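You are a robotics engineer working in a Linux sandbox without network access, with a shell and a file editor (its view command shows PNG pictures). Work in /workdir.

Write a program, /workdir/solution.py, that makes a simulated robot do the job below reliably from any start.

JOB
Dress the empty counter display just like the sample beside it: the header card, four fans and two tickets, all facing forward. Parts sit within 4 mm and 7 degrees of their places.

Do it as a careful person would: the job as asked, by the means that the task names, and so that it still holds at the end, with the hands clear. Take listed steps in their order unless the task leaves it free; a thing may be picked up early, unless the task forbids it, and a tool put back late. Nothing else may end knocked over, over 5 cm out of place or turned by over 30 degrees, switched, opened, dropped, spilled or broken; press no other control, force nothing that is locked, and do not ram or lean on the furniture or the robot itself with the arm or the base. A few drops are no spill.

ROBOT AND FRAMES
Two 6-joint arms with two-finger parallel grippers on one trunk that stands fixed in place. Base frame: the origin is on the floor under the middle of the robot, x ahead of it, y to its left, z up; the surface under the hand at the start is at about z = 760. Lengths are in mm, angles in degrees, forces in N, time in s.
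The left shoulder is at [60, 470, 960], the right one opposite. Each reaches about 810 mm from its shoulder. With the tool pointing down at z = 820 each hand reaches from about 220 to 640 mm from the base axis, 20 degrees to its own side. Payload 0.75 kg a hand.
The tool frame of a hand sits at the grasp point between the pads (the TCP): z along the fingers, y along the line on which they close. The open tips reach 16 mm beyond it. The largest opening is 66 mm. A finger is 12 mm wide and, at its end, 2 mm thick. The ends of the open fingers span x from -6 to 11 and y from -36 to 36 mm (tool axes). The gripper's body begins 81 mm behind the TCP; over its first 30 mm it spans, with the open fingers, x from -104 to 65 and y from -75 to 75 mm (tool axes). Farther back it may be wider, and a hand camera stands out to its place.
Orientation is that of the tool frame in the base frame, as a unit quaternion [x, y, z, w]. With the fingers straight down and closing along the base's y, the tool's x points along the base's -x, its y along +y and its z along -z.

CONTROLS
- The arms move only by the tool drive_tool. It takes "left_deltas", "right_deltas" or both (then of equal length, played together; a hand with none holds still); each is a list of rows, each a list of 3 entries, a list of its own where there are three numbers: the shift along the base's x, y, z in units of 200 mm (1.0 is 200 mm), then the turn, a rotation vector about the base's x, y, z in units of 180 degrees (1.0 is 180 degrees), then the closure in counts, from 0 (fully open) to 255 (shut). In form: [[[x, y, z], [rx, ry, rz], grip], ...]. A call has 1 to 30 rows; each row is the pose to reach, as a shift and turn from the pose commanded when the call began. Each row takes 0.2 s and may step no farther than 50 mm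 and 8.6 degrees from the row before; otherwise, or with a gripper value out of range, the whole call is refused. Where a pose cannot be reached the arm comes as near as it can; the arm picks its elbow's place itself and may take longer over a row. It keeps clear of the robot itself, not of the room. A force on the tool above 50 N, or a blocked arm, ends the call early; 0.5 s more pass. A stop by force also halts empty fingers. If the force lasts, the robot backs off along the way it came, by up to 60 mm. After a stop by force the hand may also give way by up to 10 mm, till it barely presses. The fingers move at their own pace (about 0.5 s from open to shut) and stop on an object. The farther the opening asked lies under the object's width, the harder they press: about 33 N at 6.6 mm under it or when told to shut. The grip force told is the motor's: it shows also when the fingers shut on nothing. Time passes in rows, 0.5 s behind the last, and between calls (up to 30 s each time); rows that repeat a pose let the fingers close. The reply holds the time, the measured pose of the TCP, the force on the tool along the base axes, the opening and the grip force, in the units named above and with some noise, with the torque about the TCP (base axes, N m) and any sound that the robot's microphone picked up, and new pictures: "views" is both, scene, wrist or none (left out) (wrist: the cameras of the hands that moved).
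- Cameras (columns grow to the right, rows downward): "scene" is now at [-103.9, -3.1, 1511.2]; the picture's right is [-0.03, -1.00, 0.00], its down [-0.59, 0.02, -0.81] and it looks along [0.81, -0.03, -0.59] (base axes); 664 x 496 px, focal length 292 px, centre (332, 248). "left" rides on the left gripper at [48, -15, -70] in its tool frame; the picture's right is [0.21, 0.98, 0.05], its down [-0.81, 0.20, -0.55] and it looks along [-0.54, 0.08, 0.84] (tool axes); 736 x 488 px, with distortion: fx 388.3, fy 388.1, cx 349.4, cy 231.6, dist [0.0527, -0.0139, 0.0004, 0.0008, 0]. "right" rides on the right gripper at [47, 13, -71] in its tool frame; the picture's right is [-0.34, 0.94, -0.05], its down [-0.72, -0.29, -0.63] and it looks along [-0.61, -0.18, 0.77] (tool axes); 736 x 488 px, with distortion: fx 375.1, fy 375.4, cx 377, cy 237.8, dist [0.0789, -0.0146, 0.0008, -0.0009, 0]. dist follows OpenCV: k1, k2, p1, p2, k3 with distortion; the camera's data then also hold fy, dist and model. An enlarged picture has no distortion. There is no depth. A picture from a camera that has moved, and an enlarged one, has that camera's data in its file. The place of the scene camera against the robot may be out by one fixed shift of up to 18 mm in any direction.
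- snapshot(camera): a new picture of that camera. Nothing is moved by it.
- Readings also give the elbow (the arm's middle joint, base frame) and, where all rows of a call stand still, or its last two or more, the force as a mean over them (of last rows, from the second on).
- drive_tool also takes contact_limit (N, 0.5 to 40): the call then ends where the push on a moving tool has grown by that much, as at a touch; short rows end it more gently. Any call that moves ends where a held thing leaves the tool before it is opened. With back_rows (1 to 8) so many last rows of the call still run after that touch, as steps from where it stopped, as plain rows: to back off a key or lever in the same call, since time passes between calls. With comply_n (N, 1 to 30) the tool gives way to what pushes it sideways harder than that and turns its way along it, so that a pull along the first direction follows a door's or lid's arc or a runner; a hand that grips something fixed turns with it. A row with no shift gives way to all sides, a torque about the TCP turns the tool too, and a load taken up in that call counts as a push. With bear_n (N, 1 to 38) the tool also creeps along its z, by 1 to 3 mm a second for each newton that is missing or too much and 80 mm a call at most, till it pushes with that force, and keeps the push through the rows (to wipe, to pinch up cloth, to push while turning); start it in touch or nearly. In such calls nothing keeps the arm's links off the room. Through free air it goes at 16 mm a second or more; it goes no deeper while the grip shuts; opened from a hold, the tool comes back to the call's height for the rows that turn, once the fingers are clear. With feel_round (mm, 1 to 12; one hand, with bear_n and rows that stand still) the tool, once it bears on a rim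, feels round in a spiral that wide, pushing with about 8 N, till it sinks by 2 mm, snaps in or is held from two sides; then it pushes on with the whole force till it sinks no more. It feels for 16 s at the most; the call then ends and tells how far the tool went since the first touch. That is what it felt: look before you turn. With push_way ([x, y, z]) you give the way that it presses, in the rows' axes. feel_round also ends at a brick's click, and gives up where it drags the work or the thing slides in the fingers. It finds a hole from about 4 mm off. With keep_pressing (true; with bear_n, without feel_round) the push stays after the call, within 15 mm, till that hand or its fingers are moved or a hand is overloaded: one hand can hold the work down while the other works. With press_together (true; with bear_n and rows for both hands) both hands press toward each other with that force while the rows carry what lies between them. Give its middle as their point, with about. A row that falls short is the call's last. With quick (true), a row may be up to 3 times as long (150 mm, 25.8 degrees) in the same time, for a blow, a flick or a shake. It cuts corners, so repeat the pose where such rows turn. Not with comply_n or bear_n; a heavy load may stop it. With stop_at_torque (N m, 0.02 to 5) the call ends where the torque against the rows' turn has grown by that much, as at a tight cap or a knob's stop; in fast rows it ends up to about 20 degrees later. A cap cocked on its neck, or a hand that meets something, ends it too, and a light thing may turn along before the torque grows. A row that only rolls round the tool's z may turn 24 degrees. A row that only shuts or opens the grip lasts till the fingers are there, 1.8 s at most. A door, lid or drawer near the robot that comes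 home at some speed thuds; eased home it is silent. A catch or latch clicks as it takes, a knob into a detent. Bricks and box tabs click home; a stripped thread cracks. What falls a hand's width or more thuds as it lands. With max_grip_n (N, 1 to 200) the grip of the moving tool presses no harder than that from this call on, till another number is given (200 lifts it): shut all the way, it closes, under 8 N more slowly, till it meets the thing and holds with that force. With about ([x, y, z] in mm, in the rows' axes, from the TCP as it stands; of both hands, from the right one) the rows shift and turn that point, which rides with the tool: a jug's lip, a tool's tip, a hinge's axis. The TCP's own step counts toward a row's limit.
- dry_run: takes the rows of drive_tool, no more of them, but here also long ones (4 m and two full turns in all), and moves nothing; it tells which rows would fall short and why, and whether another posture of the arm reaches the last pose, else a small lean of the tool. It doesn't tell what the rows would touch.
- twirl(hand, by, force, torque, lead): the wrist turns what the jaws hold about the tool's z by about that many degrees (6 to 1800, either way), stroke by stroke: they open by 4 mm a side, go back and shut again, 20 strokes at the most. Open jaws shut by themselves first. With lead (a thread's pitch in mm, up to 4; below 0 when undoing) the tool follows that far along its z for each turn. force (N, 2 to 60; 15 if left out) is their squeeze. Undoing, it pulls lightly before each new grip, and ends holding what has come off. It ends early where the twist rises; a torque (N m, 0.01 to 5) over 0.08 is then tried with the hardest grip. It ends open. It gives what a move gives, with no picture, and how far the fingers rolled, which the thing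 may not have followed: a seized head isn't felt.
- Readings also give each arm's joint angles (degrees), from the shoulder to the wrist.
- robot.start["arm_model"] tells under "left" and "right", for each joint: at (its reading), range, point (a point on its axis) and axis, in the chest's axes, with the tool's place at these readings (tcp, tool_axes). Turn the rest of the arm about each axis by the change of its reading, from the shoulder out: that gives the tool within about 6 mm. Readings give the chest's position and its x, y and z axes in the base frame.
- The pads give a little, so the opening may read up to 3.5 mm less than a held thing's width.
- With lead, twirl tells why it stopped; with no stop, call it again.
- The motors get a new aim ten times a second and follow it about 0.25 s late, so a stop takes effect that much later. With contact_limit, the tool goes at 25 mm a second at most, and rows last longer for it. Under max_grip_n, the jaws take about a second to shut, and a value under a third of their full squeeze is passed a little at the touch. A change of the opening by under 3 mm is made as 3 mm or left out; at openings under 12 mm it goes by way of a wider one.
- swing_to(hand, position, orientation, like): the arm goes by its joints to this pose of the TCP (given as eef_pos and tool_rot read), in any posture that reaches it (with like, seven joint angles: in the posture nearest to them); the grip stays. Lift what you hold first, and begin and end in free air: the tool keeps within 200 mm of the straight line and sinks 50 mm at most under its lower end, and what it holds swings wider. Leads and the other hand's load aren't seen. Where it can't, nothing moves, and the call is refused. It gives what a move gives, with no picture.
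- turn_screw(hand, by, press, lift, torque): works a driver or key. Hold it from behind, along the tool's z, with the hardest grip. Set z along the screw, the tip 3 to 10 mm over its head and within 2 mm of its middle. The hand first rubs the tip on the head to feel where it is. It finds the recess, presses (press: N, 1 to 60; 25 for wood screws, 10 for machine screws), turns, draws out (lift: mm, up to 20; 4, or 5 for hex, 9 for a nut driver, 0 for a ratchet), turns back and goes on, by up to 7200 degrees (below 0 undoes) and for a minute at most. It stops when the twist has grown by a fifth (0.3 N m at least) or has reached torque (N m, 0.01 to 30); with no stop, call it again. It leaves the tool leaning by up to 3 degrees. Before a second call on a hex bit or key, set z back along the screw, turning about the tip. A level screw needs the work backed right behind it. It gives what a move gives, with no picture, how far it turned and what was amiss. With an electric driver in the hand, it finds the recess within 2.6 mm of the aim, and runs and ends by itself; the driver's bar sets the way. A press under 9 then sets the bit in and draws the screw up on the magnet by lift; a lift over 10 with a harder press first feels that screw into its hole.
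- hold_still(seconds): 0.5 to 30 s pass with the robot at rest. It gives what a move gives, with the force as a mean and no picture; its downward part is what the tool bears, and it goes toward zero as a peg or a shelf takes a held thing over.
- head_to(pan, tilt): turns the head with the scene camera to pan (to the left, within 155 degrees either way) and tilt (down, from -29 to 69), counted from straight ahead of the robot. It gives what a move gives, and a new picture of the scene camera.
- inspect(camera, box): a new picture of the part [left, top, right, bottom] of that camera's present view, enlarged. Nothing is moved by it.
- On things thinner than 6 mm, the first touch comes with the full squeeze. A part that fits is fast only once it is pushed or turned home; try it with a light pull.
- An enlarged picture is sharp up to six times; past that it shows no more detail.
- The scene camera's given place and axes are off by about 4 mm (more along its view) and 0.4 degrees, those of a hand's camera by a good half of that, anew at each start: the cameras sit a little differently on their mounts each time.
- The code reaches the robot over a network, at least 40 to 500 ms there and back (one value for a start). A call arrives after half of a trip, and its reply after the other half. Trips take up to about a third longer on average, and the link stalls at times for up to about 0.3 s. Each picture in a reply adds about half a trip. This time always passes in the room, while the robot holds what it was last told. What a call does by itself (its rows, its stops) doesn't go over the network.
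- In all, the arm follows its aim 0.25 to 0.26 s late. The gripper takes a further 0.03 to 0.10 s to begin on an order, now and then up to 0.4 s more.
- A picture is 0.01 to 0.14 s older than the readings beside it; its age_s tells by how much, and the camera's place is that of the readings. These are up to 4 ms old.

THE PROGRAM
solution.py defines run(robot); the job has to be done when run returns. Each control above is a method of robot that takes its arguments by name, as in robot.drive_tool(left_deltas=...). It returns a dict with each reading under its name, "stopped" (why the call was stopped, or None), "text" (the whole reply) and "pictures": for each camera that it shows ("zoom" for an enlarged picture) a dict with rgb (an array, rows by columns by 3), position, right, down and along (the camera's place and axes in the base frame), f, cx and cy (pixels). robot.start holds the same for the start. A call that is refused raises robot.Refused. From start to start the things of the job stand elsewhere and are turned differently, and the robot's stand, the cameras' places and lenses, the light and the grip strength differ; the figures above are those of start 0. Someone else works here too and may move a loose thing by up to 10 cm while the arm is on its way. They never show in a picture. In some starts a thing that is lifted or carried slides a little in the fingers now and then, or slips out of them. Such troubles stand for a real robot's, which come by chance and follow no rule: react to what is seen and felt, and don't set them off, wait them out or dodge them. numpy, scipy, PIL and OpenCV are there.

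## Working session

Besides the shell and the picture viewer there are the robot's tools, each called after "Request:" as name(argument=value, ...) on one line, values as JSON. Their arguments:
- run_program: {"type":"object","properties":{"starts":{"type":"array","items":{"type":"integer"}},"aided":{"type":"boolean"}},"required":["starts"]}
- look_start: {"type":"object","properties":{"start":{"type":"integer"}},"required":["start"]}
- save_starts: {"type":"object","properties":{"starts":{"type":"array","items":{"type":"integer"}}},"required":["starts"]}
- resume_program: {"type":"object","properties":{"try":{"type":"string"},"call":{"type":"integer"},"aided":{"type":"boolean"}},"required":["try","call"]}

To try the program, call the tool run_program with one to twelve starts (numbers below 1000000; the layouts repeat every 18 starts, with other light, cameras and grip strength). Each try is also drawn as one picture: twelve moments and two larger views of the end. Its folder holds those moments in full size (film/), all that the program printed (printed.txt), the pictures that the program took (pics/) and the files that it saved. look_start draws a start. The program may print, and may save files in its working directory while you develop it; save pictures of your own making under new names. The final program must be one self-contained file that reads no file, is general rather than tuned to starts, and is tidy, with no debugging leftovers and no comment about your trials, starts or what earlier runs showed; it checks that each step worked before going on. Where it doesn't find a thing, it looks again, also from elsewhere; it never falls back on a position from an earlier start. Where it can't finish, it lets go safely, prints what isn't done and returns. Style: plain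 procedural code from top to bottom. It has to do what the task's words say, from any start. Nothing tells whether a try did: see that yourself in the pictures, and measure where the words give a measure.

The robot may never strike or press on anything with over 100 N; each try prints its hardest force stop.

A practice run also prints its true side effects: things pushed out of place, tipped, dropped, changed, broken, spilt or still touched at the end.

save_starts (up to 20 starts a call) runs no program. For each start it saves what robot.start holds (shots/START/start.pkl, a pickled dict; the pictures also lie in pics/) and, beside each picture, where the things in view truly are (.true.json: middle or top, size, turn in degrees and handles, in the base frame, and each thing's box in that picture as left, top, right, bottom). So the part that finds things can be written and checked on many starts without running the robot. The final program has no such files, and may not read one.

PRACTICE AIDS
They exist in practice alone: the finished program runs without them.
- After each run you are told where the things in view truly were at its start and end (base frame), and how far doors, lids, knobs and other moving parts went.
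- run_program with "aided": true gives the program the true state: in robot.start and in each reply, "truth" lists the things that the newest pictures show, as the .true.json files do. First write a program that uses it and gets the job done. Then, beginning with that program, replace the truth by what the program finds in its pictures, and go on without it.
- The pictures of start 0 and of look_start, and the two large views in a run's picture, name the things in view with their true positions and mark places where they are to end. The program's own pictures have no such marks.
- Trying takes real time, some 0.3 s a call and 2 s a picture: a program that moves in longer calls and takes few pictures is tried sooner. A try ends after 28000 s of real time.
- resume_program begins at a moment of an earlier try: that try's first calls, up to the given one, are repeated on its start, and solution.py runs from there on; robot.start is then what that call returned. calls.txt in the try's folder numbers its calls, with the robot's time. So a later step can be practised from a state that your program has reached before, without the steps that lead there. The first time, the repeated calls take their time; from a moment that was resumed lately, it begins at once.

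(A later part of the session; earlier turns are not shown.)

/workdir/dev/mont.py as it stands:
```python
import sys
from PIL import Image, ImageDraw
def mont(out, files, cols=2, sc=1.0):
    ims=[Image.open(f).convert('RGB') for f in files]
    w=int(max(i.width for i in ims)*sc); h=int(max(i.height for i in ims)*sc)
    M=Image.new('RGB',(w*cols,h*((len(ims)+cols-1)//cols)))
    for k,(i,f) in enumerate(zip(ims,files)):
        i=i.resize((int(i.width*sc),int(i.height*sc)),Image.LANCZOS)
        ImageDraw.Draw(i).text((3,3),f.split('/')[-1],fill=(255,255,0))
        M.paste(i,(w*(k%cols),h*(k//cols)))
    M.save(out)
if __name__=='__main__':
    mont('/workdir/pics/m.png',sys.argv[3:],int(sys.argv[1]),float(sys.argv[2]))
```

Request:
run_program(starts=[144,146,147,148,158,151])

```text
start 144: the program ran to its end; ended at 1090 s after 566 calls; force stops 0; side effects: none; picture: runs/026_start144/film.png
truly, at the start (base frame, mm): display plinth middle [644.0, 132.0, 778.0], turned -88.0 degrees; header card middle [630.0, -177.0, 877.0], turned -91.0 degrees; display fan middle [530.0, 187.0, 783.0], turned -97.0 degrees; display fan middle [413.0, -165.0, 783.0], turned -107.0 degrees; display fan middle [608.0, 431.0, 783.0], turned -73.0 degrees; display fan middle [436.0, 25.0, 783.0], turned -98.0 degrees; shelf ticket middle [557.0, -222.0, 788.0], turned -91.0 degrees; shelf ticket middle [559.0, -130.0, 788.0], turned -91.0 degrees; card rest middle [593.0, -177.0, 775.0], turned -91.0 degrees
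truly, at the end (base frame, mm): display plinth middle [615.0, 119.0, 778.0], turned -104.0 degrees; header card middle [627.0, -177.0, 877.0], turned -91.0 degrees; display fan middle [634.0, 209.0, 851.0], turned -106.0 degrees; display fan middle [619.0, 150.0, 851.0], turned -104.0 degrees; display fan middle [604.0, 90.0, 851.0], turned -102.0 degrees; display fan middle [589.0, 32.0, 851.0], turned -104.0 degrees; shelf ticket middle [596.0, 187.0, 790.0], turned -104.0 degrees; shelf ticket middle [565.0, 69.0, 790.0], turned -104.0 degrees
truly, parts that move: carton flap turns from 0 (shut) to 150 (open) degrees: 125 at the start, 125 to 125 on the way, 125 at the end; carton flap turns from 0 (shut) to 150 (open) degrees: 125 at the start, 125 to 125 on the way, 125 at the end; carton flap turns from 0 (shut) to 150 (open) degrees: 125 at the start, 125 to 125 on the way, 125 at the end; carton flap turns from 0 (shut) to 150 (open) degrees: 125 at the start, 125 to 125 on the way, 125 at the end
Setback: there is no way to move the card.
Setback: there is no way to move the card.
Setback: there is no way to move the card.
Setback: there is no way to move the card.
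Setback: there is no way to move the card.
Setback: there is no way to move the card.
Setback: there is no way to move the card.
Not done: card.

start 146: the program ran to its end; ended at 1079 s after 546 calls; force stops 0; side effects: none; picture: runs/026_start146/film.png
truly, at the start (base frame, mm): display plinth middle [494.0, -72.0, 787.0], turned -99.0 degrees; header card middle [548.0, -379.0, 892.0], turned -99.0 degrees; display fan middle [314.0, -387.0, 792.0], turned -99.0 degrees; display fan middle [413.0, 266.0, 792.0], turned 73.0 degrees; display fan middle [391.0, 45.0, 792.0], turned -100.0 degrees; display fan middle [357.0, -175.0, 792.0], turned 107.0 degrees; shelf ticket middle [465.0, -415.0, 798.0], turned -99.0 degrees; shelf ticket middle [480.0, -319.0, 798.0], turned -99.0 degrees; card rest middle [509.0, -373.0, 784.0], turned -99.0 degrees; trim strip middle [702.0, -134.0, 784.0], turned 102.0 degrees
truly, at the end (base frame, mm): display plinth middle [495.0, -71.0, 787.0], turned -99.0 degrees; header card middle [541.0, -79.0, 894.0], turned -99.0 degrees; display fan middle [507.0, 24.0, 864.0], turned -101.0 degrees; display fan middle [497.0, -39.0, 864.0], turned -99.0 degrees; display fan middle [486.0, -103.0, 864.0], turned -99.0 degrees; display fan middle [476.0, -166.0, 864.0], turned -99.0 degrees; shelf ticket middle [468.0, -2.0, 800.0], turned -99.0 degrees; shelf ticket middle [449.0, -128.0, 800.0], turned -98.0 degrees; carton flap middle [552.0, 619.0, 987.0], turned to 125.0 degrees (shut 0.0, open 150.0); carton flap middle [572.0, 455.0, 987.0], turned to 125.0 degrees (shut 0.0, open 150.0); carton flap middle [557.0, 719.0, 987.0], turned to 125.0 degrees (shut 0.0, open 150.0)
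truly, parts that move: carton flap turns from 0 (shut) to 150 (open) degrees: 125 at the start, 125 to 125 on the way, 125 at the end; carton flap turns from 0 (shut) to 150 (open) degrees: 125 at the start, 125 to 125 on the way, 125 at the end; carton flap turns from 0 (shut) to 150 (open) degrees: 125 at the start, 125 to 125 on the way, 125 at the end; carton flap turns from 0 (shut) to 150 (open) degrees: 125 at the start, 125 to 125 on the way, 125 at the end
Looking again: the plinth is not to be seen.
Setback: stopped in row 6 (right hand): the held thing left the tool; the commanded pose is now the measured one.
Setback: stopped in row 5 (right hand): the held thing left the tool; the commanded pose is now the measured one.
The display is dressed.

start 147: the program ran to its end; ended at 1151 s after 561 calls; force stops 0; side effects: none; picture: runs/026_start147/film.png
truly, at the start (base frame, mm): display plinth middle [477.0, -28.0, 782.0], turned -103.0 degrees; header card middle [549.0, -349.0, 896.0], turned -86.0 degrees; display fan middle [329.0, -142.0, 787.0], turned -98.0 degrees; display fan middle [372.0, 77.0, 787.0], turned 103.0 degrees; display fan middle [363.0, 316.0, 787.0], turned -66.0 degrees; display fan middle [364.0, -352.0, 787.0], turned 111.0 degrees; shelf ticket middle [469.0, -407.0, 794.0], turned -86.0 degrees; shelf ticket middle [462.0, -301.0, 794.0], turned -86.0 degrees; carton flap middle [398.0, 520.0, 980.0], turned to 125.0 degrees (shut 0.0, open 150.0); card rest middle [506.0, -351.0, 779.0], turned -86.0 degrees; trim strip middle [672.0, 172.0, 778.0], turned 122.0 degrees; trim strip middle [683.0, 39.0, 775.0], turned 123.0 degrees; trim strip middle [685.0, 199.0, 777.0], turned 118.0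 degrees; trim strip middle [685.0, 216.0, 775.0], turned 54.0 degrees
truly, at the end (base frame, mm): display plinth middle [480.0, -24.0, 782.0], turned -104.0 degrees; header card middle [526.0, -35.0, 898.0], turned -103.0 degrees; display fan middle [502.0, 80.0, 866.0], turned -104.0 degrees; display fan middle [484.0, 11.0, 866.0], turned -104.0 degrees; display fan middle [468.0, -58.0, 866.0], turned -103.0 degrees; display fan middle [451.0, -125.0, 866.0], turned -105.0 degrees; shelf ticket middle [458.0, 54.0, 796.0], turned -103.0 degrees; shelf ticket middle [425.0, -82.0, 796.0], turned -104.0 degrees; carton flap middle [398.0, 520.0, 980.0], turned to 125.0 degrees (shut 0.0, open 150.0); carton flap middle [455.0, 646.0, 980.0], turned to 125.0 degrees (shut 0.0, open 150.0); carton flap middle [450.0, 746.0, 980.0], turned to 125.0 degrees (shut 0.0, open 150.0); fan carton middle [441.0, 548.0, 856.0], turned 123.0 degrees
truly, parts that move: carton flap turns from 0 (shut) to 150 (open) degrees: 125 at the start, 125 to 125 on the way, 125 at the end; carton flap turns from 0 (shut) to 150 (open) degrees: 125 at the start, 125 to 125 on the way, 125 at the end; carton flap turns from 0 (shut) to 150 (open) degrees: 125 at the start, 125 to 125 on the way, 125 at the end; carton flap turns from 0 (shut) to 150 (open) degrees: 125 at the start, 125 to 125 on the way, 125 at the end
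Setback: the left hand is held up.
The display is dressed.

start 148: the program ran to its end; ended at 1126 s after 624 calls; force stops 0; side effects: none; picture: runs/026_start148/film.png
truly, at the start (base frame, mm): display plinth middle [544.0, -19.0, 778.0], turned -85.0 degrees; header card middle [628.0, -272.0, 880.0], turned -67.0 degrees; display fan middle [340.0, 333.0, 783.0], turned 72.0 degrees; display fan middle [432.0, -67.0, 783.0], turned -84.0 degrees; display fan middle [417.0, 128.0, 783.0], turned -94.0 degrees; display fan middle [427.0, -282.0, 783.0], turned 128.0 degrees; shelf ticket middle [577.0, -345.0, 788.0], turned -67.0 degrees; shelf ticket middle [541.0, -257.0, 788.0], turned -67.0 degrees; carton flap middle [401.0, 530.0, 978.0], turned to 125.0 degrees (shut 0.0, open 150.0); card rest middle [592.0, -287.0, 775.0], turned -67.0 degrees; fan carton middle [446.0, 555.0, 854.0], turned 119.0 degrees; trim strip middle [748.0, 169.0, 775.0], turned 156.0 degrees; trim strip middle [751.0, 184.0, 776.0], turned 162.0 degrees; trim strip middle [750.0, 145.0, 777.0], turned 90.0 degrees; trim strip middle [753.0, 218.0, 771.0], turned 120.0 degrees; trim strip middle [745.0, 287.0, 770.0], turned 153.0 degrees
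truly, at the end (base frame, mm): display plinth middle [546.0, -19.0, 778.0], turned -86.0 degrees; header card middle [587.0, -17.0, 882.0], turned -86.0 degrees; display fan middle [535.0, 75.0, 853.0], turned -88.0 degrees; display fan middle [540.0, 12.0, 853.0], turned -87.0 degrees; display fan middle [544.0, -51.0, 853.0], turned -85.0 degrees; display fan middle [549.0, -112.0, 853.0], turned -85.0 degrees; shelf ticket middle [505.0, 40.0, 790.0], turned -86.0 degrees; shelf ticket middle [515.0, -85.0, 790.0], turned -85.0 degrees; carton flap middle [401.0, 530.0, 978.0], turned to 125.0 degrees (shut 0.0, open 150.0); carton flap middle [427.0, 675.0, 978.0], turned to 125.0 degrees (shut 0.0, open 150.0); carton flap middle [411.0, 773.0, 978.0], turned to 125.0 degrees (shut 0.0, open 150.0); fan carton middle [446.0, 555.0, 854.0], turned 119.0 degrees; fan carton middle [473.0, 699.0, 854.0], turned 118.0 degrees
truly, parts that move: carton flap turns from 0 (shut) to 150 (open) degrees: 125 at the start, 125 to 125 on the way, 125 at the end; carton flap turns from 0 (shut) to 150 (open) degrees: 125 at the start, 125 to 125 on the way, 125 at the end; carton flap turns from 0 (shut) to 150 (open) degrees: 125 at the start, 125 to 125 on the way, 125 at the end; carton flap turns from 0 (shut) to 150 (open) degrees: 125 at the start, 125 to 125 on the way, 125 at the end
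Setback: stopped in row 8 (left hand): the held thing left the tool; the commanded pose is now the measured one.
The display is dressed.

start 158: the program ran to its end; ended at 2515 s after 1582 calls; force stops 0; side effects: none; picture: runs/026_start158/film.png
truly, at the start (base frame, mm): display plinth middle [631.0, 103.0, 780.0], turned -115.0 degrees; header card middle [643.0, -271.0, 883.0], turned -88.0 degrees; display fan middle [474.0, -10.0, 785.0], turned -95.0 degrees; display fan middle [478.0, 204.0, 785.0], turned 70.0 degrees; display fan middle [598.0, 426.0, 785.0], turned -91.0 degrees; display fan middle [448.0, -265.0, 785.0], turned 93.0 degrees; shelf ticket middle [570.0, -322.0, 791.0], turned -88.0 degrees; shelf ticket middle [566.0, -226.0, 791.0], turned -88.0 degrees; card rest middle [604.0, -273.0, 777.0], turned -88.0 degrees
truly, at the end (base frame, mm): display plinth middle [593.0, 38.0, 780.0], turned -102.0 degrees; header card middle [548.0, -468.0, 771.0], turned 178.0 degrees; display fan middle [538.0, 220.0, 785.0], turned -11.0 degrees; display fan middle [609.0, 131.0, 856.0], turned -103.0 degrees; display fan middle [597.0, 70.0, 856.0], turned -102.0 degrees; display fan middle [583.0, 7.0, 856.0], turned -103.0 degrees; shelf ticket middle [583.0, 168.0, 793.0], turned -102.0 degrees; shelf ticket middle [564.0, 43.0, 790.0], turned -102.0 degrees
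truly, parts that move: carton flap turns from 0 (shut) to 150 (open) degrees: 125 at the start, 125 to 125 on the way, 125 at the end; carton flap turns from 0 (shut) to 150 (open) degrees: 125 at the start, 125 to 125 on the way, 125 at the end; carton flap turns from 0 (shut) to 150 (open) degrees: 125 at the start, 125 to 125 on the way, 125 at the end; carton flap turns from 0 (shut) to 150 (open) degrees: 125 at the start, 125 to 125 on the way, 125 at the end
Setback: the plinth is not where it was.
Setback: the plinth is not where it was.
Setback: the card does not go into its seat.
Setback: the card does not go into its seat.
Setback: the card does not go into its seat.
Setback: the card does not go into its seat.
Setback: no hand gets a fit hold on the card.
Setback: the card does not go into its seat.
Setback: no hand gets a fit hold on the card.
The card is not to be seen.
Setback: the fan 1 is not where it was.
Setback: the fan 1 has slipped.
Setback: the fan 1 is not seen over its seat.
Setback: the fan 1 is not seen over its seat.
Setback: the fan 1 is not seen over its seat.
Setback: the fan 1 is not seen over its seat.
Setback: there is no way to move the ticket 2.
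Setback: there is no way to move the ticket 2.
Setback: there is no way to move the ticket 2.
Setback: there is no way to move the ticket 2.
Setback: there is no way to move the ticket 2.
Setback: there is no way to move the ticket 2.
Not done: card, fan 1, ticket 2.

start 151: the program ran to its end; ended at 984 s after 468 calls; force stops 0; side effects: none; picture: runs/026_start151/film.png
truly, at the start (base frame, mm): display plinth middle [607.0, 150.0, 777.0], turned -99.0 degrees; header card middle [549.0, -160.0, 881.0], turned -98.0 degrees; display fan middle [419.0, 227.0, 781.0], turned -91.0 degrees; display fan middle [516.0, 480.0, 781.0], turned -67.0 degrees; display fan middle [508.0, 288.0, 781.0], turned -99.0 degrees; display fan middle [370.0, -56.0, 781.0], turned -117.0 degrees; shelf ticket middle [467.0, -197.0, 787.0], turned -98.0 degrees; shelf ticket middle [480.0, -102.0, 787.0], turned -98.0 degrees; card rest middle [510.0, -155.0, 774.0], turned -98.0 degrees
truly, at the end (base frame, mm): display plinth middle [572.0, 145.0, 777.0], turned -81.0 degrees; header card middle [614.0, 152.0, 882.0], turned -81.0 degrees; display fan middle [554.0, 239.0, 853.0], turned -81.0 degrees; display fan middle [564.0, 176.0, 853.0], turned -81.0 degrees; display fan middle [574.0, 113.0, 853.0], turned -81.0 degrees; display fan middle [584.0, 51.0, 853.0], turned -81.0 degrees; shelf ticket middle [526.0, 203.0, 789.0], turned -82.0 degrees; shelf ticket middle [546.0, 76.0, 789.0], turned -82.0 degrees
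truly, parts that move: carton flap turns from 0 (shut) to 150 (open) degrees: 125 at the start, 125 to 125 on the way, 125 at the end; carton flap turns from 0 (shut) to 150 (open) degrees: 125 at the start, 125 to 125 on the way, 125 at the end; carton flap turns from 0 (shut) to 150 (open) degrees: 125 at the start, 125 to 125 on the way, 125 at the end; carton flap turns from 0 (shut) to 150 (open) degrees: 125 at the start, 125 to 125 on the way, 125 at the end
Setback: the fan 4 has slipped.
The display is dressed.
```

```bash
cd /workdir && grep -E 'access|DRAG|drawn|PICK|PASS|SETBACK|MISSING' runs/026_start144/dbg.txt | cut -c1-170; echo; grep -E 'access|DRAG|drawn|PICK|PASS|SETBACK|MISSING|STOCK' runs/026_start158/dbg.txt | cut -c1-170
```

```text
 183   62  135 #17 access plinth [40.    1.58  1.97  3.59 40.    6.71 40.  ]
 186   65  135 #17 DRAG ('plinth', 'left') [-21.15 -37.43   0.02  -0.01   0.     6.01]
 221   66  183 #19 drawn [-0.15 -2.19 -0.07  0.39 -0.01 -0.5 ]
 237   71  195 #25 access plinth [3.25 0.48 1.42 2.49 9.87 1.82 4.31]
 241   74  195 #25 access rest [0.25 2.25]
 241   74  195 #25 PICK ticket 2 10.9 right 12,32/-40v 5
 259   75  221 #28 PASS ticket 2 7.8 13,32/-41v -12,32/50v
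 353   85  292 #41 access plinth [3.25 0.48 1.42 2.5  9.77 1.82]
 357   88  292 #41 access rest [0.25]
 357   88  292 #41 PICK ticket 1 5.6 right 12,32/-60v 0
 374   89  317 #44 PASS ticket 1 4.9 13,32/-60v -12,32/40v
 477  100  398 #57 access plinth [3.27 0.48 1.42 2.5  9.81]
 480  102  398 #57 DRAG ('plinth', 'left') [ 37.54  -4.47   0.05  -0.01   0.02 -23.14]
 501  103  426 #59 drawn [-1.25 11.62  0.82 -0.71  0.07 -2.71]
 516  107  438 #65 access plinth [40.    2.21  1.93  1.74  2.72]
 518  109  438 #65 DRAG ('plinth', 'left') [11.24 -8.01  0.   -0.01  0.   -3.46]
 537  110  466 #67 drawn [-1.55  9.57  0.63 -0.67 -0.18 -2.06]
 552  114  477 #73 access rest [5.02]
 552  115  477 #73 PICK fan 4 7.4 left A78/40^ 0
 569  115  500 #76 PASS fan 4 7.0 A78/40^ B95/-20^
 602  117  531 #80 PASS fan 4 4.5 B95/-20^ B60/-20v
 731  128  642 #95 access rest [5.02]
 731  128  642 #95 PICK fan 1 6.8 left A95/20v 0
 745  129  660 #98 PASS fan 1 6.4 A94/20v A60/50v
 787  130  697 #102 PASS fan 1 2.9 A60/50v B95/-20^
 911  138  812 #113 access rest [5.03]
 911  138  812 #113 PICK fan 3 8.4 left A78/40^ 0
 925  139  829 #116 PASS fan 3 7.6 A79/40^ B95/-20^
 963  141  862 #120 PASS fan 3 4.9 B97/-20^ B60/-10v
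1066  148  962 #131 access rest [5.02]
1066  148  962 #131 PICK fan 2 5.8 right A60/0^ 0
1081  149  978 #134 PASS fan 2 5.0 A59/-1^ B95/-20^
1222  157 1080 #143 access rest [5.]
1222  157 1080 #143 PICK card inf left 98,100/-90^ 0
1222  157 1080 #143 SETBACK there is no way to move the card
1225  158 1080 #145 access rest [5.]
1225  158 1080 #145 PICK card inf left 98,100/-90^ 0
1225  158 1080 #145 SETBACK there is no way to move the card
1228  158 1080 #147 access rest [5.01]
1228  158 1080 #147 PICK card inf left 98,100/-90^ 0
1228  158 1080 #147 SETBACK there is no way to move the card
1232  159 1080 #149 access rest [5.01]
1232  159 1080 #149 PICK card inf left 98,100/-90^ 0
1232  159 1080 #149 SETBACK there is no way to move the card
1235  160 1080 #151 access rest [5.01]
1235  160 1080 #151 PICK card inf left 98,100/-90^ 0
1235  160 1080 #151 SETBACK there is no way to move the card
1238  160 1080 #153 access rest [5.01]
1238  160 1080 #153 PICK card inf left 98,100/-90^ 0
1238  160 1080 #153 SETBACK there is no way to move the card
1241  161 1080 #155 access rest [5.02]
1241  161 1080 #155 PICK card inf left 98,100/-90^ 0
1241  161 1080 #155 SETBACK there is no way to move the card

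 172   54  137 #17 STOCK {}
 188   69  137 #17 access plinth [ 2.03 40.    4.62  1.99  1.8  40.    6.98]
 191   71  137 #17 DRAG ('plinth', 'left') [ 34.25 -26.07  -0.    -0.     0.    12.  ]
 209   72  178 #18 SETBACK the plinth is not where it was
 228   72  186 #19 MISSING ['plinth']
 234   74  186 #26 STOCK {}
 253   93  186 #26 access plinth [ 5.69 40.    7.69  2.31  2.11 40.   40.  ]
 254   94  186 #26 DRAG ('plinth', 'left') [ 25.77 -47.66   0.    -0.01   0.01  12.41]
 303   95  235 #28 drawn [-1.05  5.04  2.61 -0.79 -0.06 -0.53]
 316   97  247 #34 STOCK {}
 320  101  247 #34 access plinth [33.08  1.69  1.6   1.37  2.45  5.6   8.05]
 323  103  247 #34 DRAG ('plinth', 'left') [-15.92 -14.1    0.01  -0.     0.    -6.55]
 331  103  263 #35 SETBACK the plinth is not where it was
 340  104  270 #41 STOCK {}
 344  109  270 #41 access rest [0.82 1.29]
 344  109  270 #41 PICK ticket 1 10.2 right 12,32/-50v 2
 361  110  295 #44 PASS ticket 1 9.0 12,32/-50v -12,32/30^
 461  115  381 #57 STOCK {'t1': ((1.7), (0.6))}
 464  118  381 #57 access rest [1.23]
 464  118  381 #57 PICK ticket 2 11.1 right 12,32/-60v 3.5
 545  123  452 #64 MISSING ['ticket 2']
 549  124  452 #70 STOCK {'t1': ((1.7), (0.6)), 't2': ((10.3), (3.0))}
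 557  132  452 #70 access rest [40]
 558  132  452 #70 DRAG ('rest', 'right') [ -0.98 -23.79   0.03  -0.01  -0.02 -23.62]
 579  133  483 #72 drawn [-0.94 -1.34 -0.56 -0.29  0.19  0.06]
 591  134  493 #78 STOCK {'t1': ((1.7), (0.5)), 't2': ((10.2), (3.7))}
 600  142  493 #78 access rest [0.]
 600  142  493 #78 PICK fan 2 6.0 left A95/-10^ 0
 621  143  519 #81 PASS fan 2 5.9 A96/-10^ A60/20^
 664  145  556 #85 PASS fan 2 2.6 A59/21^ B95/-10^
 821  160  676 #103 STOCK {'f2': ((1.2), (0.7)), 't1': ((1.7), (0.8)), 't2': ((10.1), (4.9))}
 824  164  676 #103 access rest [0.]
 824  164  676 #103 PICK card 30.5 right 98,212/-90^ 0
 843  165  699 #106 PASS card 35.5 97,213/-90^ 0,213/0v
 888  167  734 #110 PASS card 33.0 1,214/0^ 98,212/-90^
1165  188  891 #132 SETBACK the card does not go into its seat
1197  189  907 #137 STOCK {'f2': ((1.3), (0.6)), 't1': ((1.6), (0.9)), 't2': ((9.9), (5.8))}
1197  189  907 #137 PASS card 38.4 97,212/-89^ 0,213/30^
1248  191  940 #141 PASS card 37.1 -1,214/30^ 98,212/-90^
1515  209 1082 #163 SETBACK the card does not go into its seat
1538  210 1096 #168 STOCK {'f2': ((1.3), (0.7)), 't1': ((1.6), (0.8)), 't2': ((9.8), (6.3))}
1777  229 1227 #186 SETBACK the card does not go into its seat
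1801  230 1243 #191 STOCK {'f2': ((1.3), (0.7)), 't1': ((1.6), (0.9)), 't2': ((9.7), (6.7))}
1801  230 1243 #191 PASS card 50.0 98,211/-88^ 0,213/15^
1832  231 1278 #195 PASS card 49.3 -2,208/14^ 98,212/-90^
2026  250 1436 #218 SETBACK the card does not go into its seat
2042  251 1450 #223 STOCK {'f2': ((1.3), (0.6)), 't1': ((1.6), (0.9)), 't2': ((9.5), (7.1))}
2042  251 1450 #223 PASS card 91.4 99,215/-91^ 0,213/30^
2073  253 1483 #227 PASS card 93.1 -1,211/30^ 98,212/-90^
2109  254 1519 #232 PASS card 91.4 96,211/-90^ 0,213/30^
2142  256 1550 #237 PASS card 93.1 0,212/30^ 98,212/-90^
2170  257 1578 #241 SETBACK no hand gets a fit hold on the card
2179  258 1584 #246 STOCK {'f2': ((1.0), (0.7)), 't1': ((1.4), (0.9)), 't2': ((9.5), (7.4))}
2179  258 1584 #246 PASS card 87.7 97,211/-90^ 0,213/0v
2211  259 1618 #250 PASS card 87.1 -1,208/0^ 98,212/-90^
2437  281 1780 #272 SETBACK the card does not go into its seat
2459  282 1797 #277 STOCK {'f2': ((1.2), (0.6)), 't1': ((1.6), (0.8)), 't2': ((9.3), (7.8))}
2459  282 1797 #277 SETBACK no hand gets a fit hold on the card
2463  283 1797 #282 STOCK {'f2': ((1.0), (0.7)), 't1': ((1.4), (0.8)), 't2': ((9.3), (8.0))}
2496  285 1830 #288 MISSING ['card']
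2517  293 1830 #290 STOCK {'f2': ((1.0), (0.7)), 't1': ((1.4), (0.9)), 't2': ((9.3), (8.1))}
2519  295 1830 #290 access rest []
2519  295 1830 #290 PICK fan 1 10.1 left A95/20^ 12
2535  296 1868 #293 PASS fan 1 7.8 A96/19^ A60/50v
2572  297 1908 #297 PASS fan 1 4.4 A60/51v B95/-10^
2650  303 1995 #305 MISSING ['fan 1']
2653  304 1995 #309 STOCK {'f1': ((14.8), (1.0)), 'f2': ((1.0), (0.9)), 't1': ((1.0), (1.1)), 't2': ((9.4), (8.2))}
2654  305 1995 #309 access rest []
2654  305 1995 #309 PICK fan 1 7.9 left B95/-20^ -24
2660  306 2007 #310 SETBACK the fan 1 is not where it was
2668  306 2016 #314 STOCK {'f1': ((13.9), (1.1)), 'f2': ((0.7), (0.9)), 't1': ((1.2), (2.1)), 't2': ((10.6), (8.5))}
2669  308 2016 #314 access rest []
2669  308 2016 #314 PICK fan 1 9.8 left B78/-20^ -24
2685  309 2038 #317 SETBACK the fan 1 has slipped
2695  310 2049 #321 STOCK {'f2': ((1.2), (0.7)), 't1': ((1.6), (2.2)), 't2': ((9.9), (7.4))}
2713  312 2069 #322 SETBACK the fan 1 is not seen over its seat
2732  312 2091 #326 STOCK {'f2': ((1.1), (1.1)), 't1': ((1.7), (0.6)), 't2': ((9.9), (7.4))}
2750  314 2112 #327 SETBACK the fan 1 is not seen over its seat
2769  315 2134 #331 STOCK {'f2': ((1.1), (1.1)), 't1': ((1.7), (0.6)), 't2': ((9.9), (7.6))}
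2786  316 2153 #332 SETBACK the fan 1 is not seen over its seat
2805  317 2173 #336 STOCK {'f2': ((1.1), (1.1)), 't1': ((1.7), (0.6)), 't2': ((10.0), (7.6))}
2822  319 2193 #337 SETBACK the fan 1 is not seen over its seat
2840  320 2213 #341 STOCK {'f2': ((1.1), (1.1)), 't1': ((1.7), (0.7)), 't2': ((9.9), (7.7))}
2853  321 2232 #344 MISSING ['fan 1']
2879  334 2232 #348 STOCK {'f2': ((1.1), (1.2)), 't1': ((1.6), (0.7)), 't2': ((9.9), (7.7))}
2880  334 2232 #348 access rest []
2880  334 2232 #348 PICK fan 4 3.6 right A78/40^ 0
2894  335 2265 #351 PASS fan 4 3.3 A79/40^ B95/-20^
3012  345 2369 #365 STOCK {'f2': ((1.1), (1.2)), 'f4': ((1.0), (0.9)), 't1': ((1.8), (0.8)), 't2': ((9.9), (8.1))}
3012  345 2369 #365 access rest []
3012  345 2369 #365 PICK fan 3 8.8 left A95/0^ 12
3027  346 2387 #368 PASS fan 3 7.6 A94/-2^ A60/20^
3066  348 2423 #372 PASS fan 3 4.3 A62/20^ B95/-10v
3161  356 2505 #382 STOCK {'f2': ((0.9), (0.6)), 'f3': ((0.3), (0.8)), 'f4': ((0.9), (0.8)), 't1': ((1.8), (0.9)), 't2': ((9.8), (8.4))}
3161  356 2505 #382 access rest []
3161  356 2505 #382 PICK ticket 2 inf left 0,32/-60^ 0
3161  356 2505 #382 SETBACK there is no way to move the ticket 2
3164  357 2505 #385 STOCK {'f2': ((0.9), (0.6)), 'f3': ((0.3), (0.8)), 'f4': ((1.0), (0.8)), 't1': ((1.8), (0.9)), 't2': ((9.8), (8.6))}
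3164  357 2505 #385 access rest []
3164  357 2505 #385 PICK ticket 2 inf left 0,32/-60^ 0
3164  357 2505 #385 SETBACK there is no way to move the ticket 2
3167  358 2505 #388 STOCK {'f2': ((0.9), (0.6)), 'f3': ((0.3), (0.8)), 'f4': ((0.9), (0.8)), 't1': ((1.8), (0.9)), 't2': ((9.8), (8.8))}
3167  358 2505 #388 access rest []
3167  358 2505 #388 PICK ticket 2 inf left 0,32/-60^ 0
3167  358 2505 #388 SETBACK there is no way to move the ticket 2
3169  358 2505 #391 STOCK {'f2': ((1.0), (0.6)), 'f3': ((0.3), (0.8)), 'f4': ((1.0), (0.8)), 't1': ((1.7), (1.0)), 't2': ((9.8), (8.9))}
3169  358 2505 #391 access rest []
3169  359 2505 #391 PICK ticket 2 inf left 0,32/-60^ 0
3169  359 2505 #391 SETBACK there is no way to move the ticket 2
3172  359 2505 #394 STOCK {'f2': ((0.9), (0.6)), 'f3': ((0.3), (0.8)), 'f4': ((1.0), (0.8)), 't1': ((1.8), (0.9)), 't2': ((9.8), (9.1))}
3172  359 2505 #394 access rest []
3172  359 2505 #394 PICK ticket 2 inf left 0,32/-60^ 0
3172  359 2505 #394 SETBACK there is no way to move the ticket 2
3175  360 2505 #397 STOCK {'f2': ((0.9), (0.6)), 'f3': ((0.3), (0.8)), 'f4': ((1.0), (0.8)), 't1': ((1.8), (0.9)), 't2': ((9.8), (9.1))}
3175  360 2505 #397 access rest []
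3175  360 2505 #397 PICK ticket 2 inf left 0,32/-60^ 0
3175  360 2505 #397 SETBACK there is no way to move the ticket 2
3177  361 2505 #400 STOCK {'f2': ((1.0), (0.6)), 'f3': ((0.3), (0.8)), 'f4': ((0.9), (0.8)), 't1': ((1.8), (0.9)), 't2': ((9.8), (9.2))}
```

View /workdir/runs/026_start158/film.png

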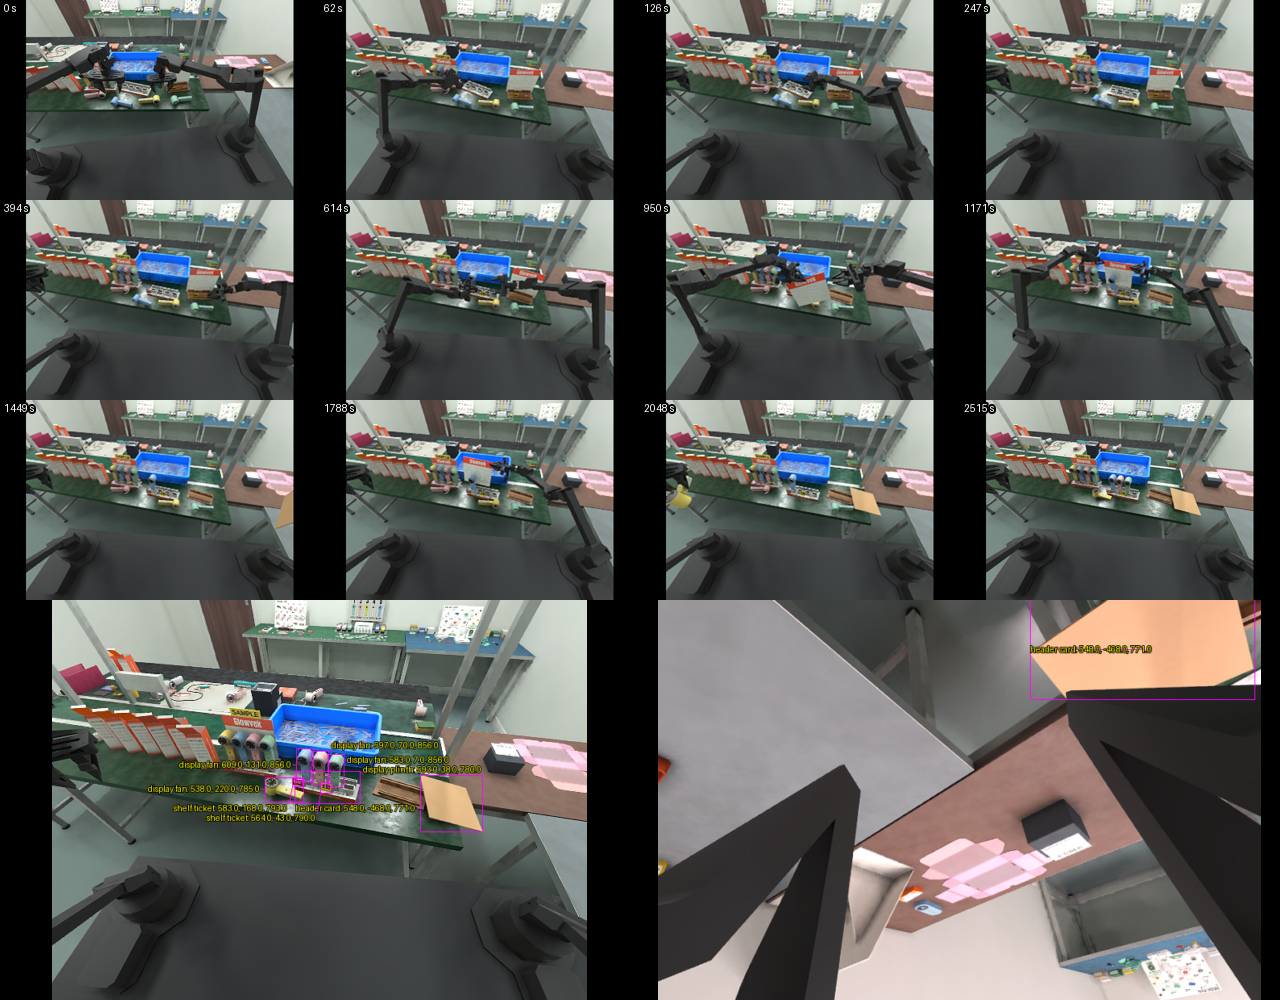

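```bash
cd /workdir && awk '$1>=398 && $1<=470' runs/026_start144/trace.txt | cut -c1-220; sed -n '/#57 DRAG/,/#73 access/p' runs/026_start144/dbg.txt | grep -v near | cut -c1-170; python3 dev/mont.py 2 1 runs/026_start144/fit057_0.jpg runs/026_start144/fit058_0.jpg runs/026_start144/fit059_0.jpg runs/026_start144/fit067_0.jpg
```

```text
415 l step [-59.18  85.88 -38.32  14.07 -47.29 -41.85] miss [ 0.24 -0.82 -0.28 -0.24 -0.33  0.28] mm [-4.23  0.56 -9.62] lead [-0.11  0.43  0.03  0.15  0.13 -0.24]
417 l step [ 0.49  1.05 -0.73  0.   -1.49  0.07] miss [ 0.16 -0.01 -0.36 -0.23  0.17  0.13] mm [-1.54 -0.33 -1.85] lead [ 0.03 -0.27 -0.14  0.03 -0.04 -0.1 ]
419 l step [ 1.02  5.55 -3.15  0.01 -2.7   0.25] miss [-0.05 -0.2   0.32  0.23 -0.34 -0.07] mm [ 0.01  0.03 -0.6 ] lead [ 0.13 -0.28 -0.36 -0.08  0.05 -0.03]
424 l step [  0.82   9.71 -19.19 -10.42   5.74  30.32] miss [-0.86  0.11 -0.3  -0.69  0.08  2.51] mm [ 4.02 10.72 -0.32] lead [ 0.1  -0.45 -0.16  0.03 -0.12 -0.07]
426 l step [-0.86  0.11 -0.3  -0.69  0.08  2.51] miss [-0.93 -0.09  0.13 -0.44 -0.2   2.09] mm [ 4.52 10.62 -0.32] lead [-0.41 -0.35 -0.34 -0.31 -0.08  0.51]
431 l step [-0.38 -8.87  7.06  0.05  1.84 -0.26] miss [-0.24 -0.33  0.54  0.06 -0.08 -0.27] mm [ 2.4   1.53 -0.33] lead [ 0.1  -0.45 -0.16  0.03 -0.12 -0.07]
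437 l step [ 56.29 -93.86  55.18  -4.76  43.05  13.98] miss [ 0.04  1.29  0.14 -0.03  0.05  0.2 ] mm [-3.28 -1.99  3.9 ] lead [-0.04 -0.72  0.16  0.06 -0.17 -0.2 ]
453 l step [-57.04  94.44 -54.35   5.35 -43.29 -14.96] miss [ 0.05 -0.47 -0.69 -0.07  0.11  0.17] mm [-3.52  1.38 -8.98] lead [-0.02  0.25  0.24  0.05 -0.14 -0.1 ]
455 l step [ 0.06  1.52 -1.56  0.18 -0.94 -0.23] miss [ 0.04 -0.11 -0.23  0.16  0.12 -0.11] mm [-1.28 -0.47 -2.52] lead [ 0.01 -0.15 -0.17  0.01 -0.09 -0.01]
456 l step [ 0.04 -0.11 -0.23  0.16  0.12 -0.11] miss [-0.   -0.17  0.58 -0.04 -0.47  0.09] mm [ 0.82 -0.17  1.28] lead [ 0.04 -0.25 -0.31  0.09 -0.03 -0.07]
458 l step [ 0.31  6.46 -4.88 -0.07 -1.62  0.22] miss [ 0.1  -0.03 -0.14 -0.06  0.02  0.24] mm [-0.95 -0.54 -1.05] lead [ 0.04 -0.39  0.04  0.07 -0.26 -0.02]
460 l step [ 0.1  -0.03 -0.14 -0.06  0.02  0.24] miss [-0.09 -0.16  0.07  0.28 -0.07  0.01] mm [-0.25  0.36 -1.45] lead [ 0.09 -0.41 -0.04  0.04 -0.25  0.1 ]
461 l step [-0.09 -0.16  0.07  0.28 -0.07  0.01] miss [-0.05  0.13 -0.47 -0.3   0.63 -0.03] mm [ 0.75  1.16 -0.75] lead [ 0.04 -0.54 -0.    0.18 -0.29  0.1 ]
464 l step [-0.65  0.03 -0.06 -1.32 -0.22  3.74] miss [-0.73 -0.17  0.38 -0.52 -0.24  1.78] mm [4.51 8.43 0.35] lead [ 0.   -0.44 -0.28  0.03  0.03  0.09]
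466 l step [-0.73 -0.17  0.38 -0.52 -0.24  1.78] miss [-0.73 -0.   -0.04 -0.56  0.13  1.71] mm [ 4.21  8.63 -0.05] lead [-0.43 -0.58 -0.05 -0.22 -0.09  0.66]
470 l step [-0.39 -8.96  7.22  0.06  1.76 -0.28] miss [-0.11 -0.23  0.4   0.02 -0.05 -0.13] mm [ 1.6   0.52 -0.09] lead [ 0.   -0.44 -0.28  0.03  0.03  0.09]
 480  102  398 #57 DRAG ('plinth', 'left') [ 37.54  -4.47   0.05  -0.01   0.02 -23.14]
 489  102  415 #57   fit l/ph 0.86(1490) | ph 0.82
 489  102  415 #58 before [ 5.47  0.27 -7.29 -0.67  0.84  0.34]
 490  103  417 #58   fit l/ph 0.85(1492) | ph 0.79
 491  103  417 #59 before [ 1.74 -0.5   1.15 -0.19  0.03  0.23]
 492  103  419 #59 at [ 0.18  0.07  0.62 -0.05  0.27 -0.15]
 494  103  421 #59 shut 47.2 47.8
 501  103  426 #59 drawn [-1.25 11.62  0.82 -0.71  0.07 -2.71]
 509  103  438 #59   fit s/ph 0.96(1904) s/t1 0.91(44) s/t2 1.00(46) | ph 0.89 t1 0.88 t2 1.00
 510  103  438 #60   fit s/rt 0.74(493) s/cd 0.94(962) | rt 0.60 cd 0.85
 511  103  438 #61   fit s/f1 0.85(420) | f1 0.83
 511  103  438 #62   fit s/f2 0.80(441) | f2 0.68
 512  104  438 #63   fit s/f3 0.92(401) | f3 0.84
 513  104  438 #64   fit s/f4 0.83(422) | f4 0.77
 513  104  438 #65 STOCK {'t1': ((0.4), (0.8)), 't2': ((0.2), (0.2))}
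 516  107  438 #65 access plinth [40.    2.21  1.93  1.74  2.72]
 518  109  438 #65 DRAG ('plinth', 'left') [11.24 -8.01  0.   -0.01  0.   -3.46]
 526  110  453 #65   fit l/ph 0.84(1721) | ph 0.79
 526  110  453 #66 before [ 4.88  0.74 -7.9  -0.1   0.99  0.19]
 529  110  456 #66   fit l/ph 0.84(1820) | ph 0.76
 529  110  456 #67 before [-1.29 -0.01 -1.23 -0.04  0.01 -0.02]
 532  110  461 #67 at [-0.21  1.26  0.82 -0.16 -0.33  0.18]
 533  110  462 #67 shut 47.2 47.8
 537  110  466 #67 drawn [-1.55  9.57  0.63 -0.67 -0.18 -2.06]
 545  110  477 #67   fit s/ph 0.97(1890) s/t1 0.95(44) s/t2 1.00(46) | ph 0.92 t1 0.94 t2 1.00
 545  110  477 #68   fit s/rt 0.74(493) s/cd 0.94(962) | rt 0.62 cd 0.85
 546  111  477 #69   fit s/f1 0.85(420) | f1 0.84
 547  111  477 #70   fit s/f2 0.80(441) | f2 0.68
 547  111  477 #71   fit s/f3 0.90(401) | f3 0.81
 548  111  477 #72   fit s/f4 0.81(422) | f4 0.78
 548  111  477 #73 STOCK {'t1': ((0.5), (0.8)), 't2': ((1.5), (0.9))}
 552  114  477 #73 access rest [5.02]
```

View /workdir/pics/m.png

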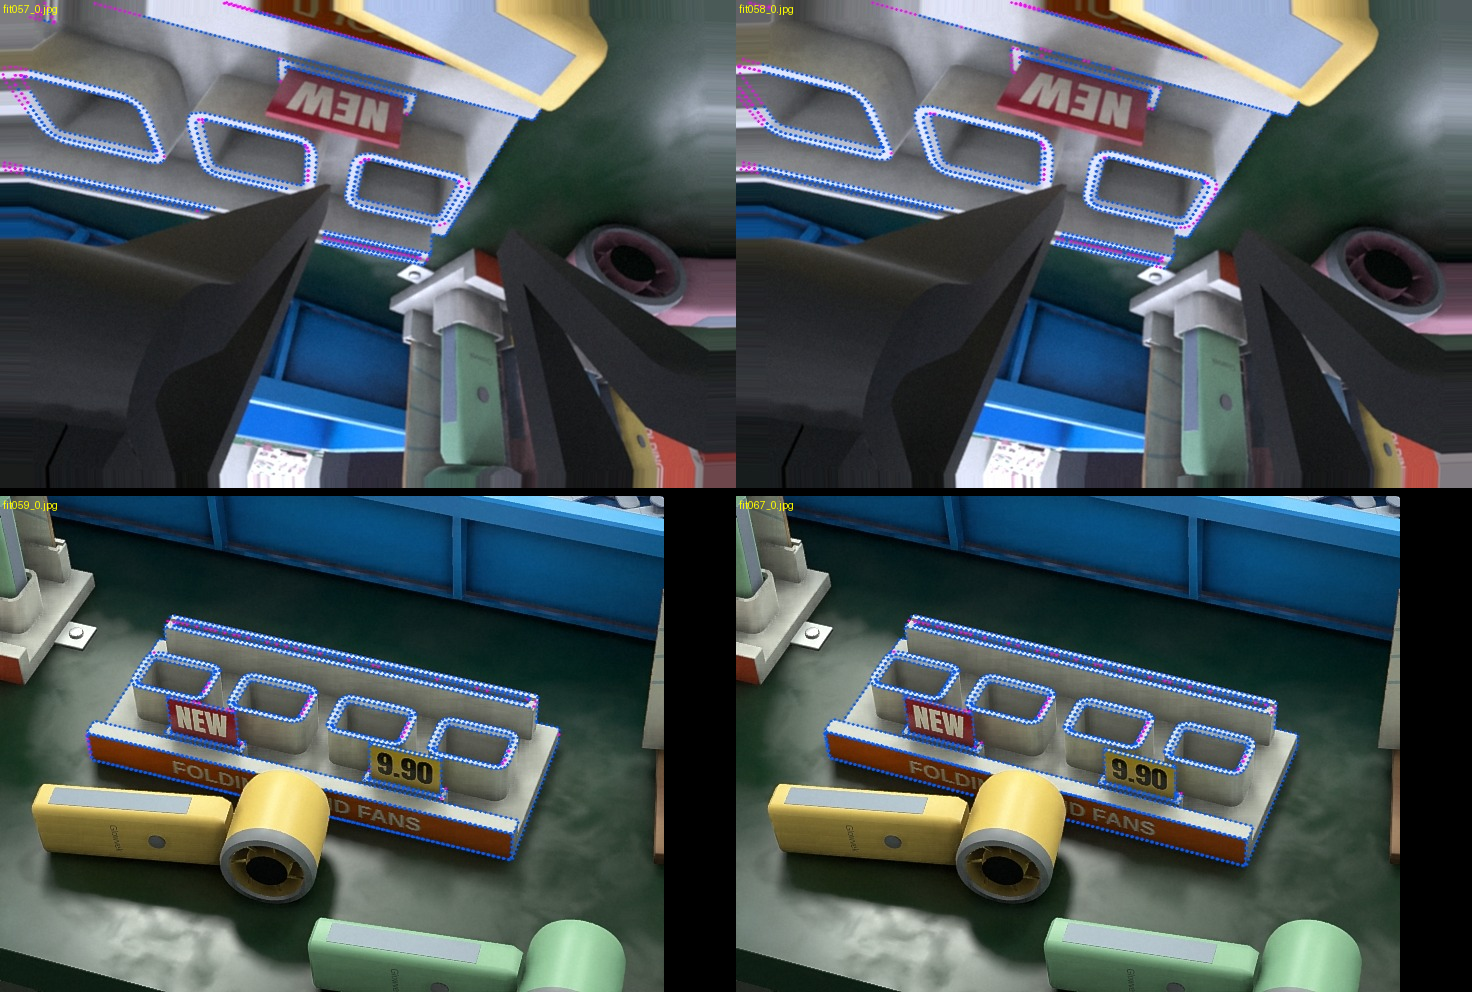

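```bash
cd /workdir && sed -n '/#17 DRAG/,/#41 STOCK/p;/#57 PICK/,/#70 STOCK/p' runs/026_start158/dbg.txt | grep -vE 'near fan|s/f[1-4]' | cut -c1-200; ls runs/026_start158/fit06[0-4]*; python3 dev/mont.py 3 0.75 runs/026_start158/fit034_0.jpg runs/026_start158/fit06[1-3]_[012].jpg
```

```text
 191   71  137 #17 DRAG ('plinth', 'left') [ 34.25 -26.07  -0.    -0.     0.    12.  ]
 209   72  178 #17   fit l/ph 0.10(1483) | ph 0.03
 209   72  178 #18 SETBACK the plinth is not where it was
 228   72  186 #18 near plinth 0.37
 228   72  186 #18   fit s/ph 0.59(2031) | ph 0.36
 228   72  186 #19 MISSING ['plinth']
 229   73  186 #19 near plinth 0.42
 229   73  186 #19   fit s/ph 0.63(2032) | ph 0.52
 230   73  186 #20 near plinth 0.45
 230   73  186 #20   fit s/ph 0.64(2005) | ph 0.52
 231   73  186 #21 near rest 0.47
 231   73  186 #21   fit  | rt 0.79 cd 0.94 t1 0.75 t2 1.00
 234   74  186 #26 STOCK {}
 253   93  186 #26 access plinth [ 5.69 40.    7.69  2.31  2.11 40.   40.  ]
 254   94  186 #26 DRAG ('plinth', 'left') [ 25.77 -47.66   0.    -0.01   0.01  12.41]
 271   95  218 #26   fit l/ph 0.54(1384) | ph 0.41
 271   95  218 #27 before [ -4.35   5.88 -14.2   -0.63   0.47  -0.49]
 275   95  223 #27   fit l/ph 0.48(1461) | ph 0.46
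 275   95  223 #28 before [ 1.12 -0.53  0.78  0.17  0.18  0.19]
 278   95  228 #28 at [-2.5  -1.05 -0.48  0.   -0.51  0.02]
 279   95  229 #28 shut 48.9 49.4
 303   95  235 #28 drawn [-1.05  5.04  2.61 -0.79 -0.06 -0.53]
 312   96  247 #28 near plinth 0.39
 312   96  247 #28   fit s/ph 0.62(2182) | ph 0.45
 313   96  247 #29 near rest 0.47
 313   96  247 #29   fit  | rt 0.79 cd 0.95 t1 0.71 t2 1.00
 316   97  247 #34 STOCK {}
 320  101  247 #34 access plinth [33.08  1.69  1.6   1.37  2.45  5.6   8.05]
 323  103  247 #34 DRAG ('plinth', 'left') [-15.92 -14.1    0.01  -0.     0.    -6.55]
 331  103  263 #34   fit l/ph 0.23(850) | ph 0.17
 331  103  263 #35 SETBACK the plinth is not where it was
 336  103  270 #35 near plinth 0.43
 336  104  270 #35   fit s/ph 0.61(2204) | ph 0.45
 337  104  270 #36 near rest 0.47
 337  104  270 #36   fit  | rt 0.79 cd 0.93 t1 0.71 t2 1.00
 340  104  270 #41 STOCK {}
 464  118  381 #57 PICK ticket 2 11.1 right 12,32/-60v 3.5
 470  118  394 #57   fit r/t2 0.96(24) r/rt 0.76(754) | t2 0.96 rt 0.74
 470  118  394 #58 before [ 21.8   29.62 -37.51   0.33   0.42   2.09]
 473  119  397 #58   fit r/t2 0.93(28) r/rt 0.64(728) | t2 0.92 rt 0.63
 473  119  397 #59 before [ 2.25 -0.85  0.25 -0.08  0.02 -0.51]
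 475  119  401 #59 at [-0.14 -1.22 -0.37  0.21 -0.12 -0.14]
 476  119  402 #59 shut 1.4 1.9
 480  119  404 #59   track [0. 0. 0.] 40 [ 0.  0. -2.]
 480  119  404 #59   fit r/t2 0.82(49) s/t2 1.00(56) | t2 0.88
 480  119  404 #60 hold right ticket 2 1.4 [-0.39 -0.31 -0.    0.18 -0.46 -0.51]
 489  119  411 #60 viewpoint 3.0 [ 0.62  0.23 -0.75] 253.0 21.0
 498  120  416 #60   track [-3.07 -1.53  3.07] 66 [ 0.  0. -0.]
 499  120  416 #60   fit r/ph 0.67(1601) r/t2 1.00(45) l/ph 0.55(1948) l/t2 0.83(41) s/ph 0.61(1747) s/t2 1.00(55) | ph 0.53 t2 0.91
 499  121  416 #61 watch [  6.48 -28.7   53.91  -0.36   5.6    0.44] [ 0.35  0.12 -3.15 -0.51 -0.1   0.12]
 510  121  422 #61   track [0. 0. 0.] 58 [ 0. -0.  2.]
 511  122  422 #61   fit r/ph 0.71(1708) r/t2 0.82(45) l/ph 0.55(1945) l/t2 0.58(38) s/ph 0.62(1732) s/t2 1.00(53) | ph 0.53 t2 0.74
 511  122  422 #62 watch [-2.87  0.62 27.02  0.22  5.64 -0.22] [-0.02  0.    0.16  0.16  0.61  0.15]
 514  122  425 #62   line [-2.61  0.66 20.45  0.29  6.1  -0.01]
 523  122  431 #62   in [ 1.82  0.9   0.51 -0.29 -0.19 -0.27]
 526  122  431 #62   track [ 0.63  0.   -2.53] 25 [-0.  0. -0.]
 527  123  431 #62   fit r/ph 0.41(149) r/t2 0.92(12) l/ph 0.55(1899) l/t2 0.84(19) s/ph 0.66(1801) s/t2 0.97(31) | ph 0.45 t2 0.92
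 527  123  431 #63 watch [ 1.64  0.33 -0.08 -0.44 -0.05 -0.72] [-0.72 -0.12 -0.31  0.29 -0.19  0.38]
 531  123  434 #63   down [ 1.18 -0.34  0.15 -0.14 -0.13  0.02]
 545  123  452 #63 near plinth 0.46
 545  123  452 #63   fit s/ph 0.64(2076) s/t1 0.96(46) s/t2 0.37(46) | ph 0.43 t1 0.94 t2 0.27
 545  123  452 #64 MISSING ['ticket 2']
 546  123  452 #64 near ticket 2 0.39
 546  124  452 #64   fit s/t2 0.50(48) | t2 0.48
 546  124  452 #65 near rest 0.46
 547  124  452 #65   fit s/rt 0.78(590) s/cd 0.95(1053) | rt 0.76 cd 0.88
 549  124  452 #70 STOCK {'t1': ((1.7), (0.6)), 't2': ((10.3), (3.0))}
runs/026_start158/fit060_0.jpg
runs/026_start158/fit060_1.jpg
runs/026_start158/fit060_2.jpg
runs/026_start158/fit061_0.jpg
runs/026_start158/fit061_1.jpg
runs/026_start158/fit061_2.jpg
runs/026_start158/fit062_0.jpg
runs/026_start158/fit062_1.jpg
runs/026_start158/fit062_2.jpg
runs/026_start158/fit063_0.jpg
runs/026_start158/fit064_0.jpg
```

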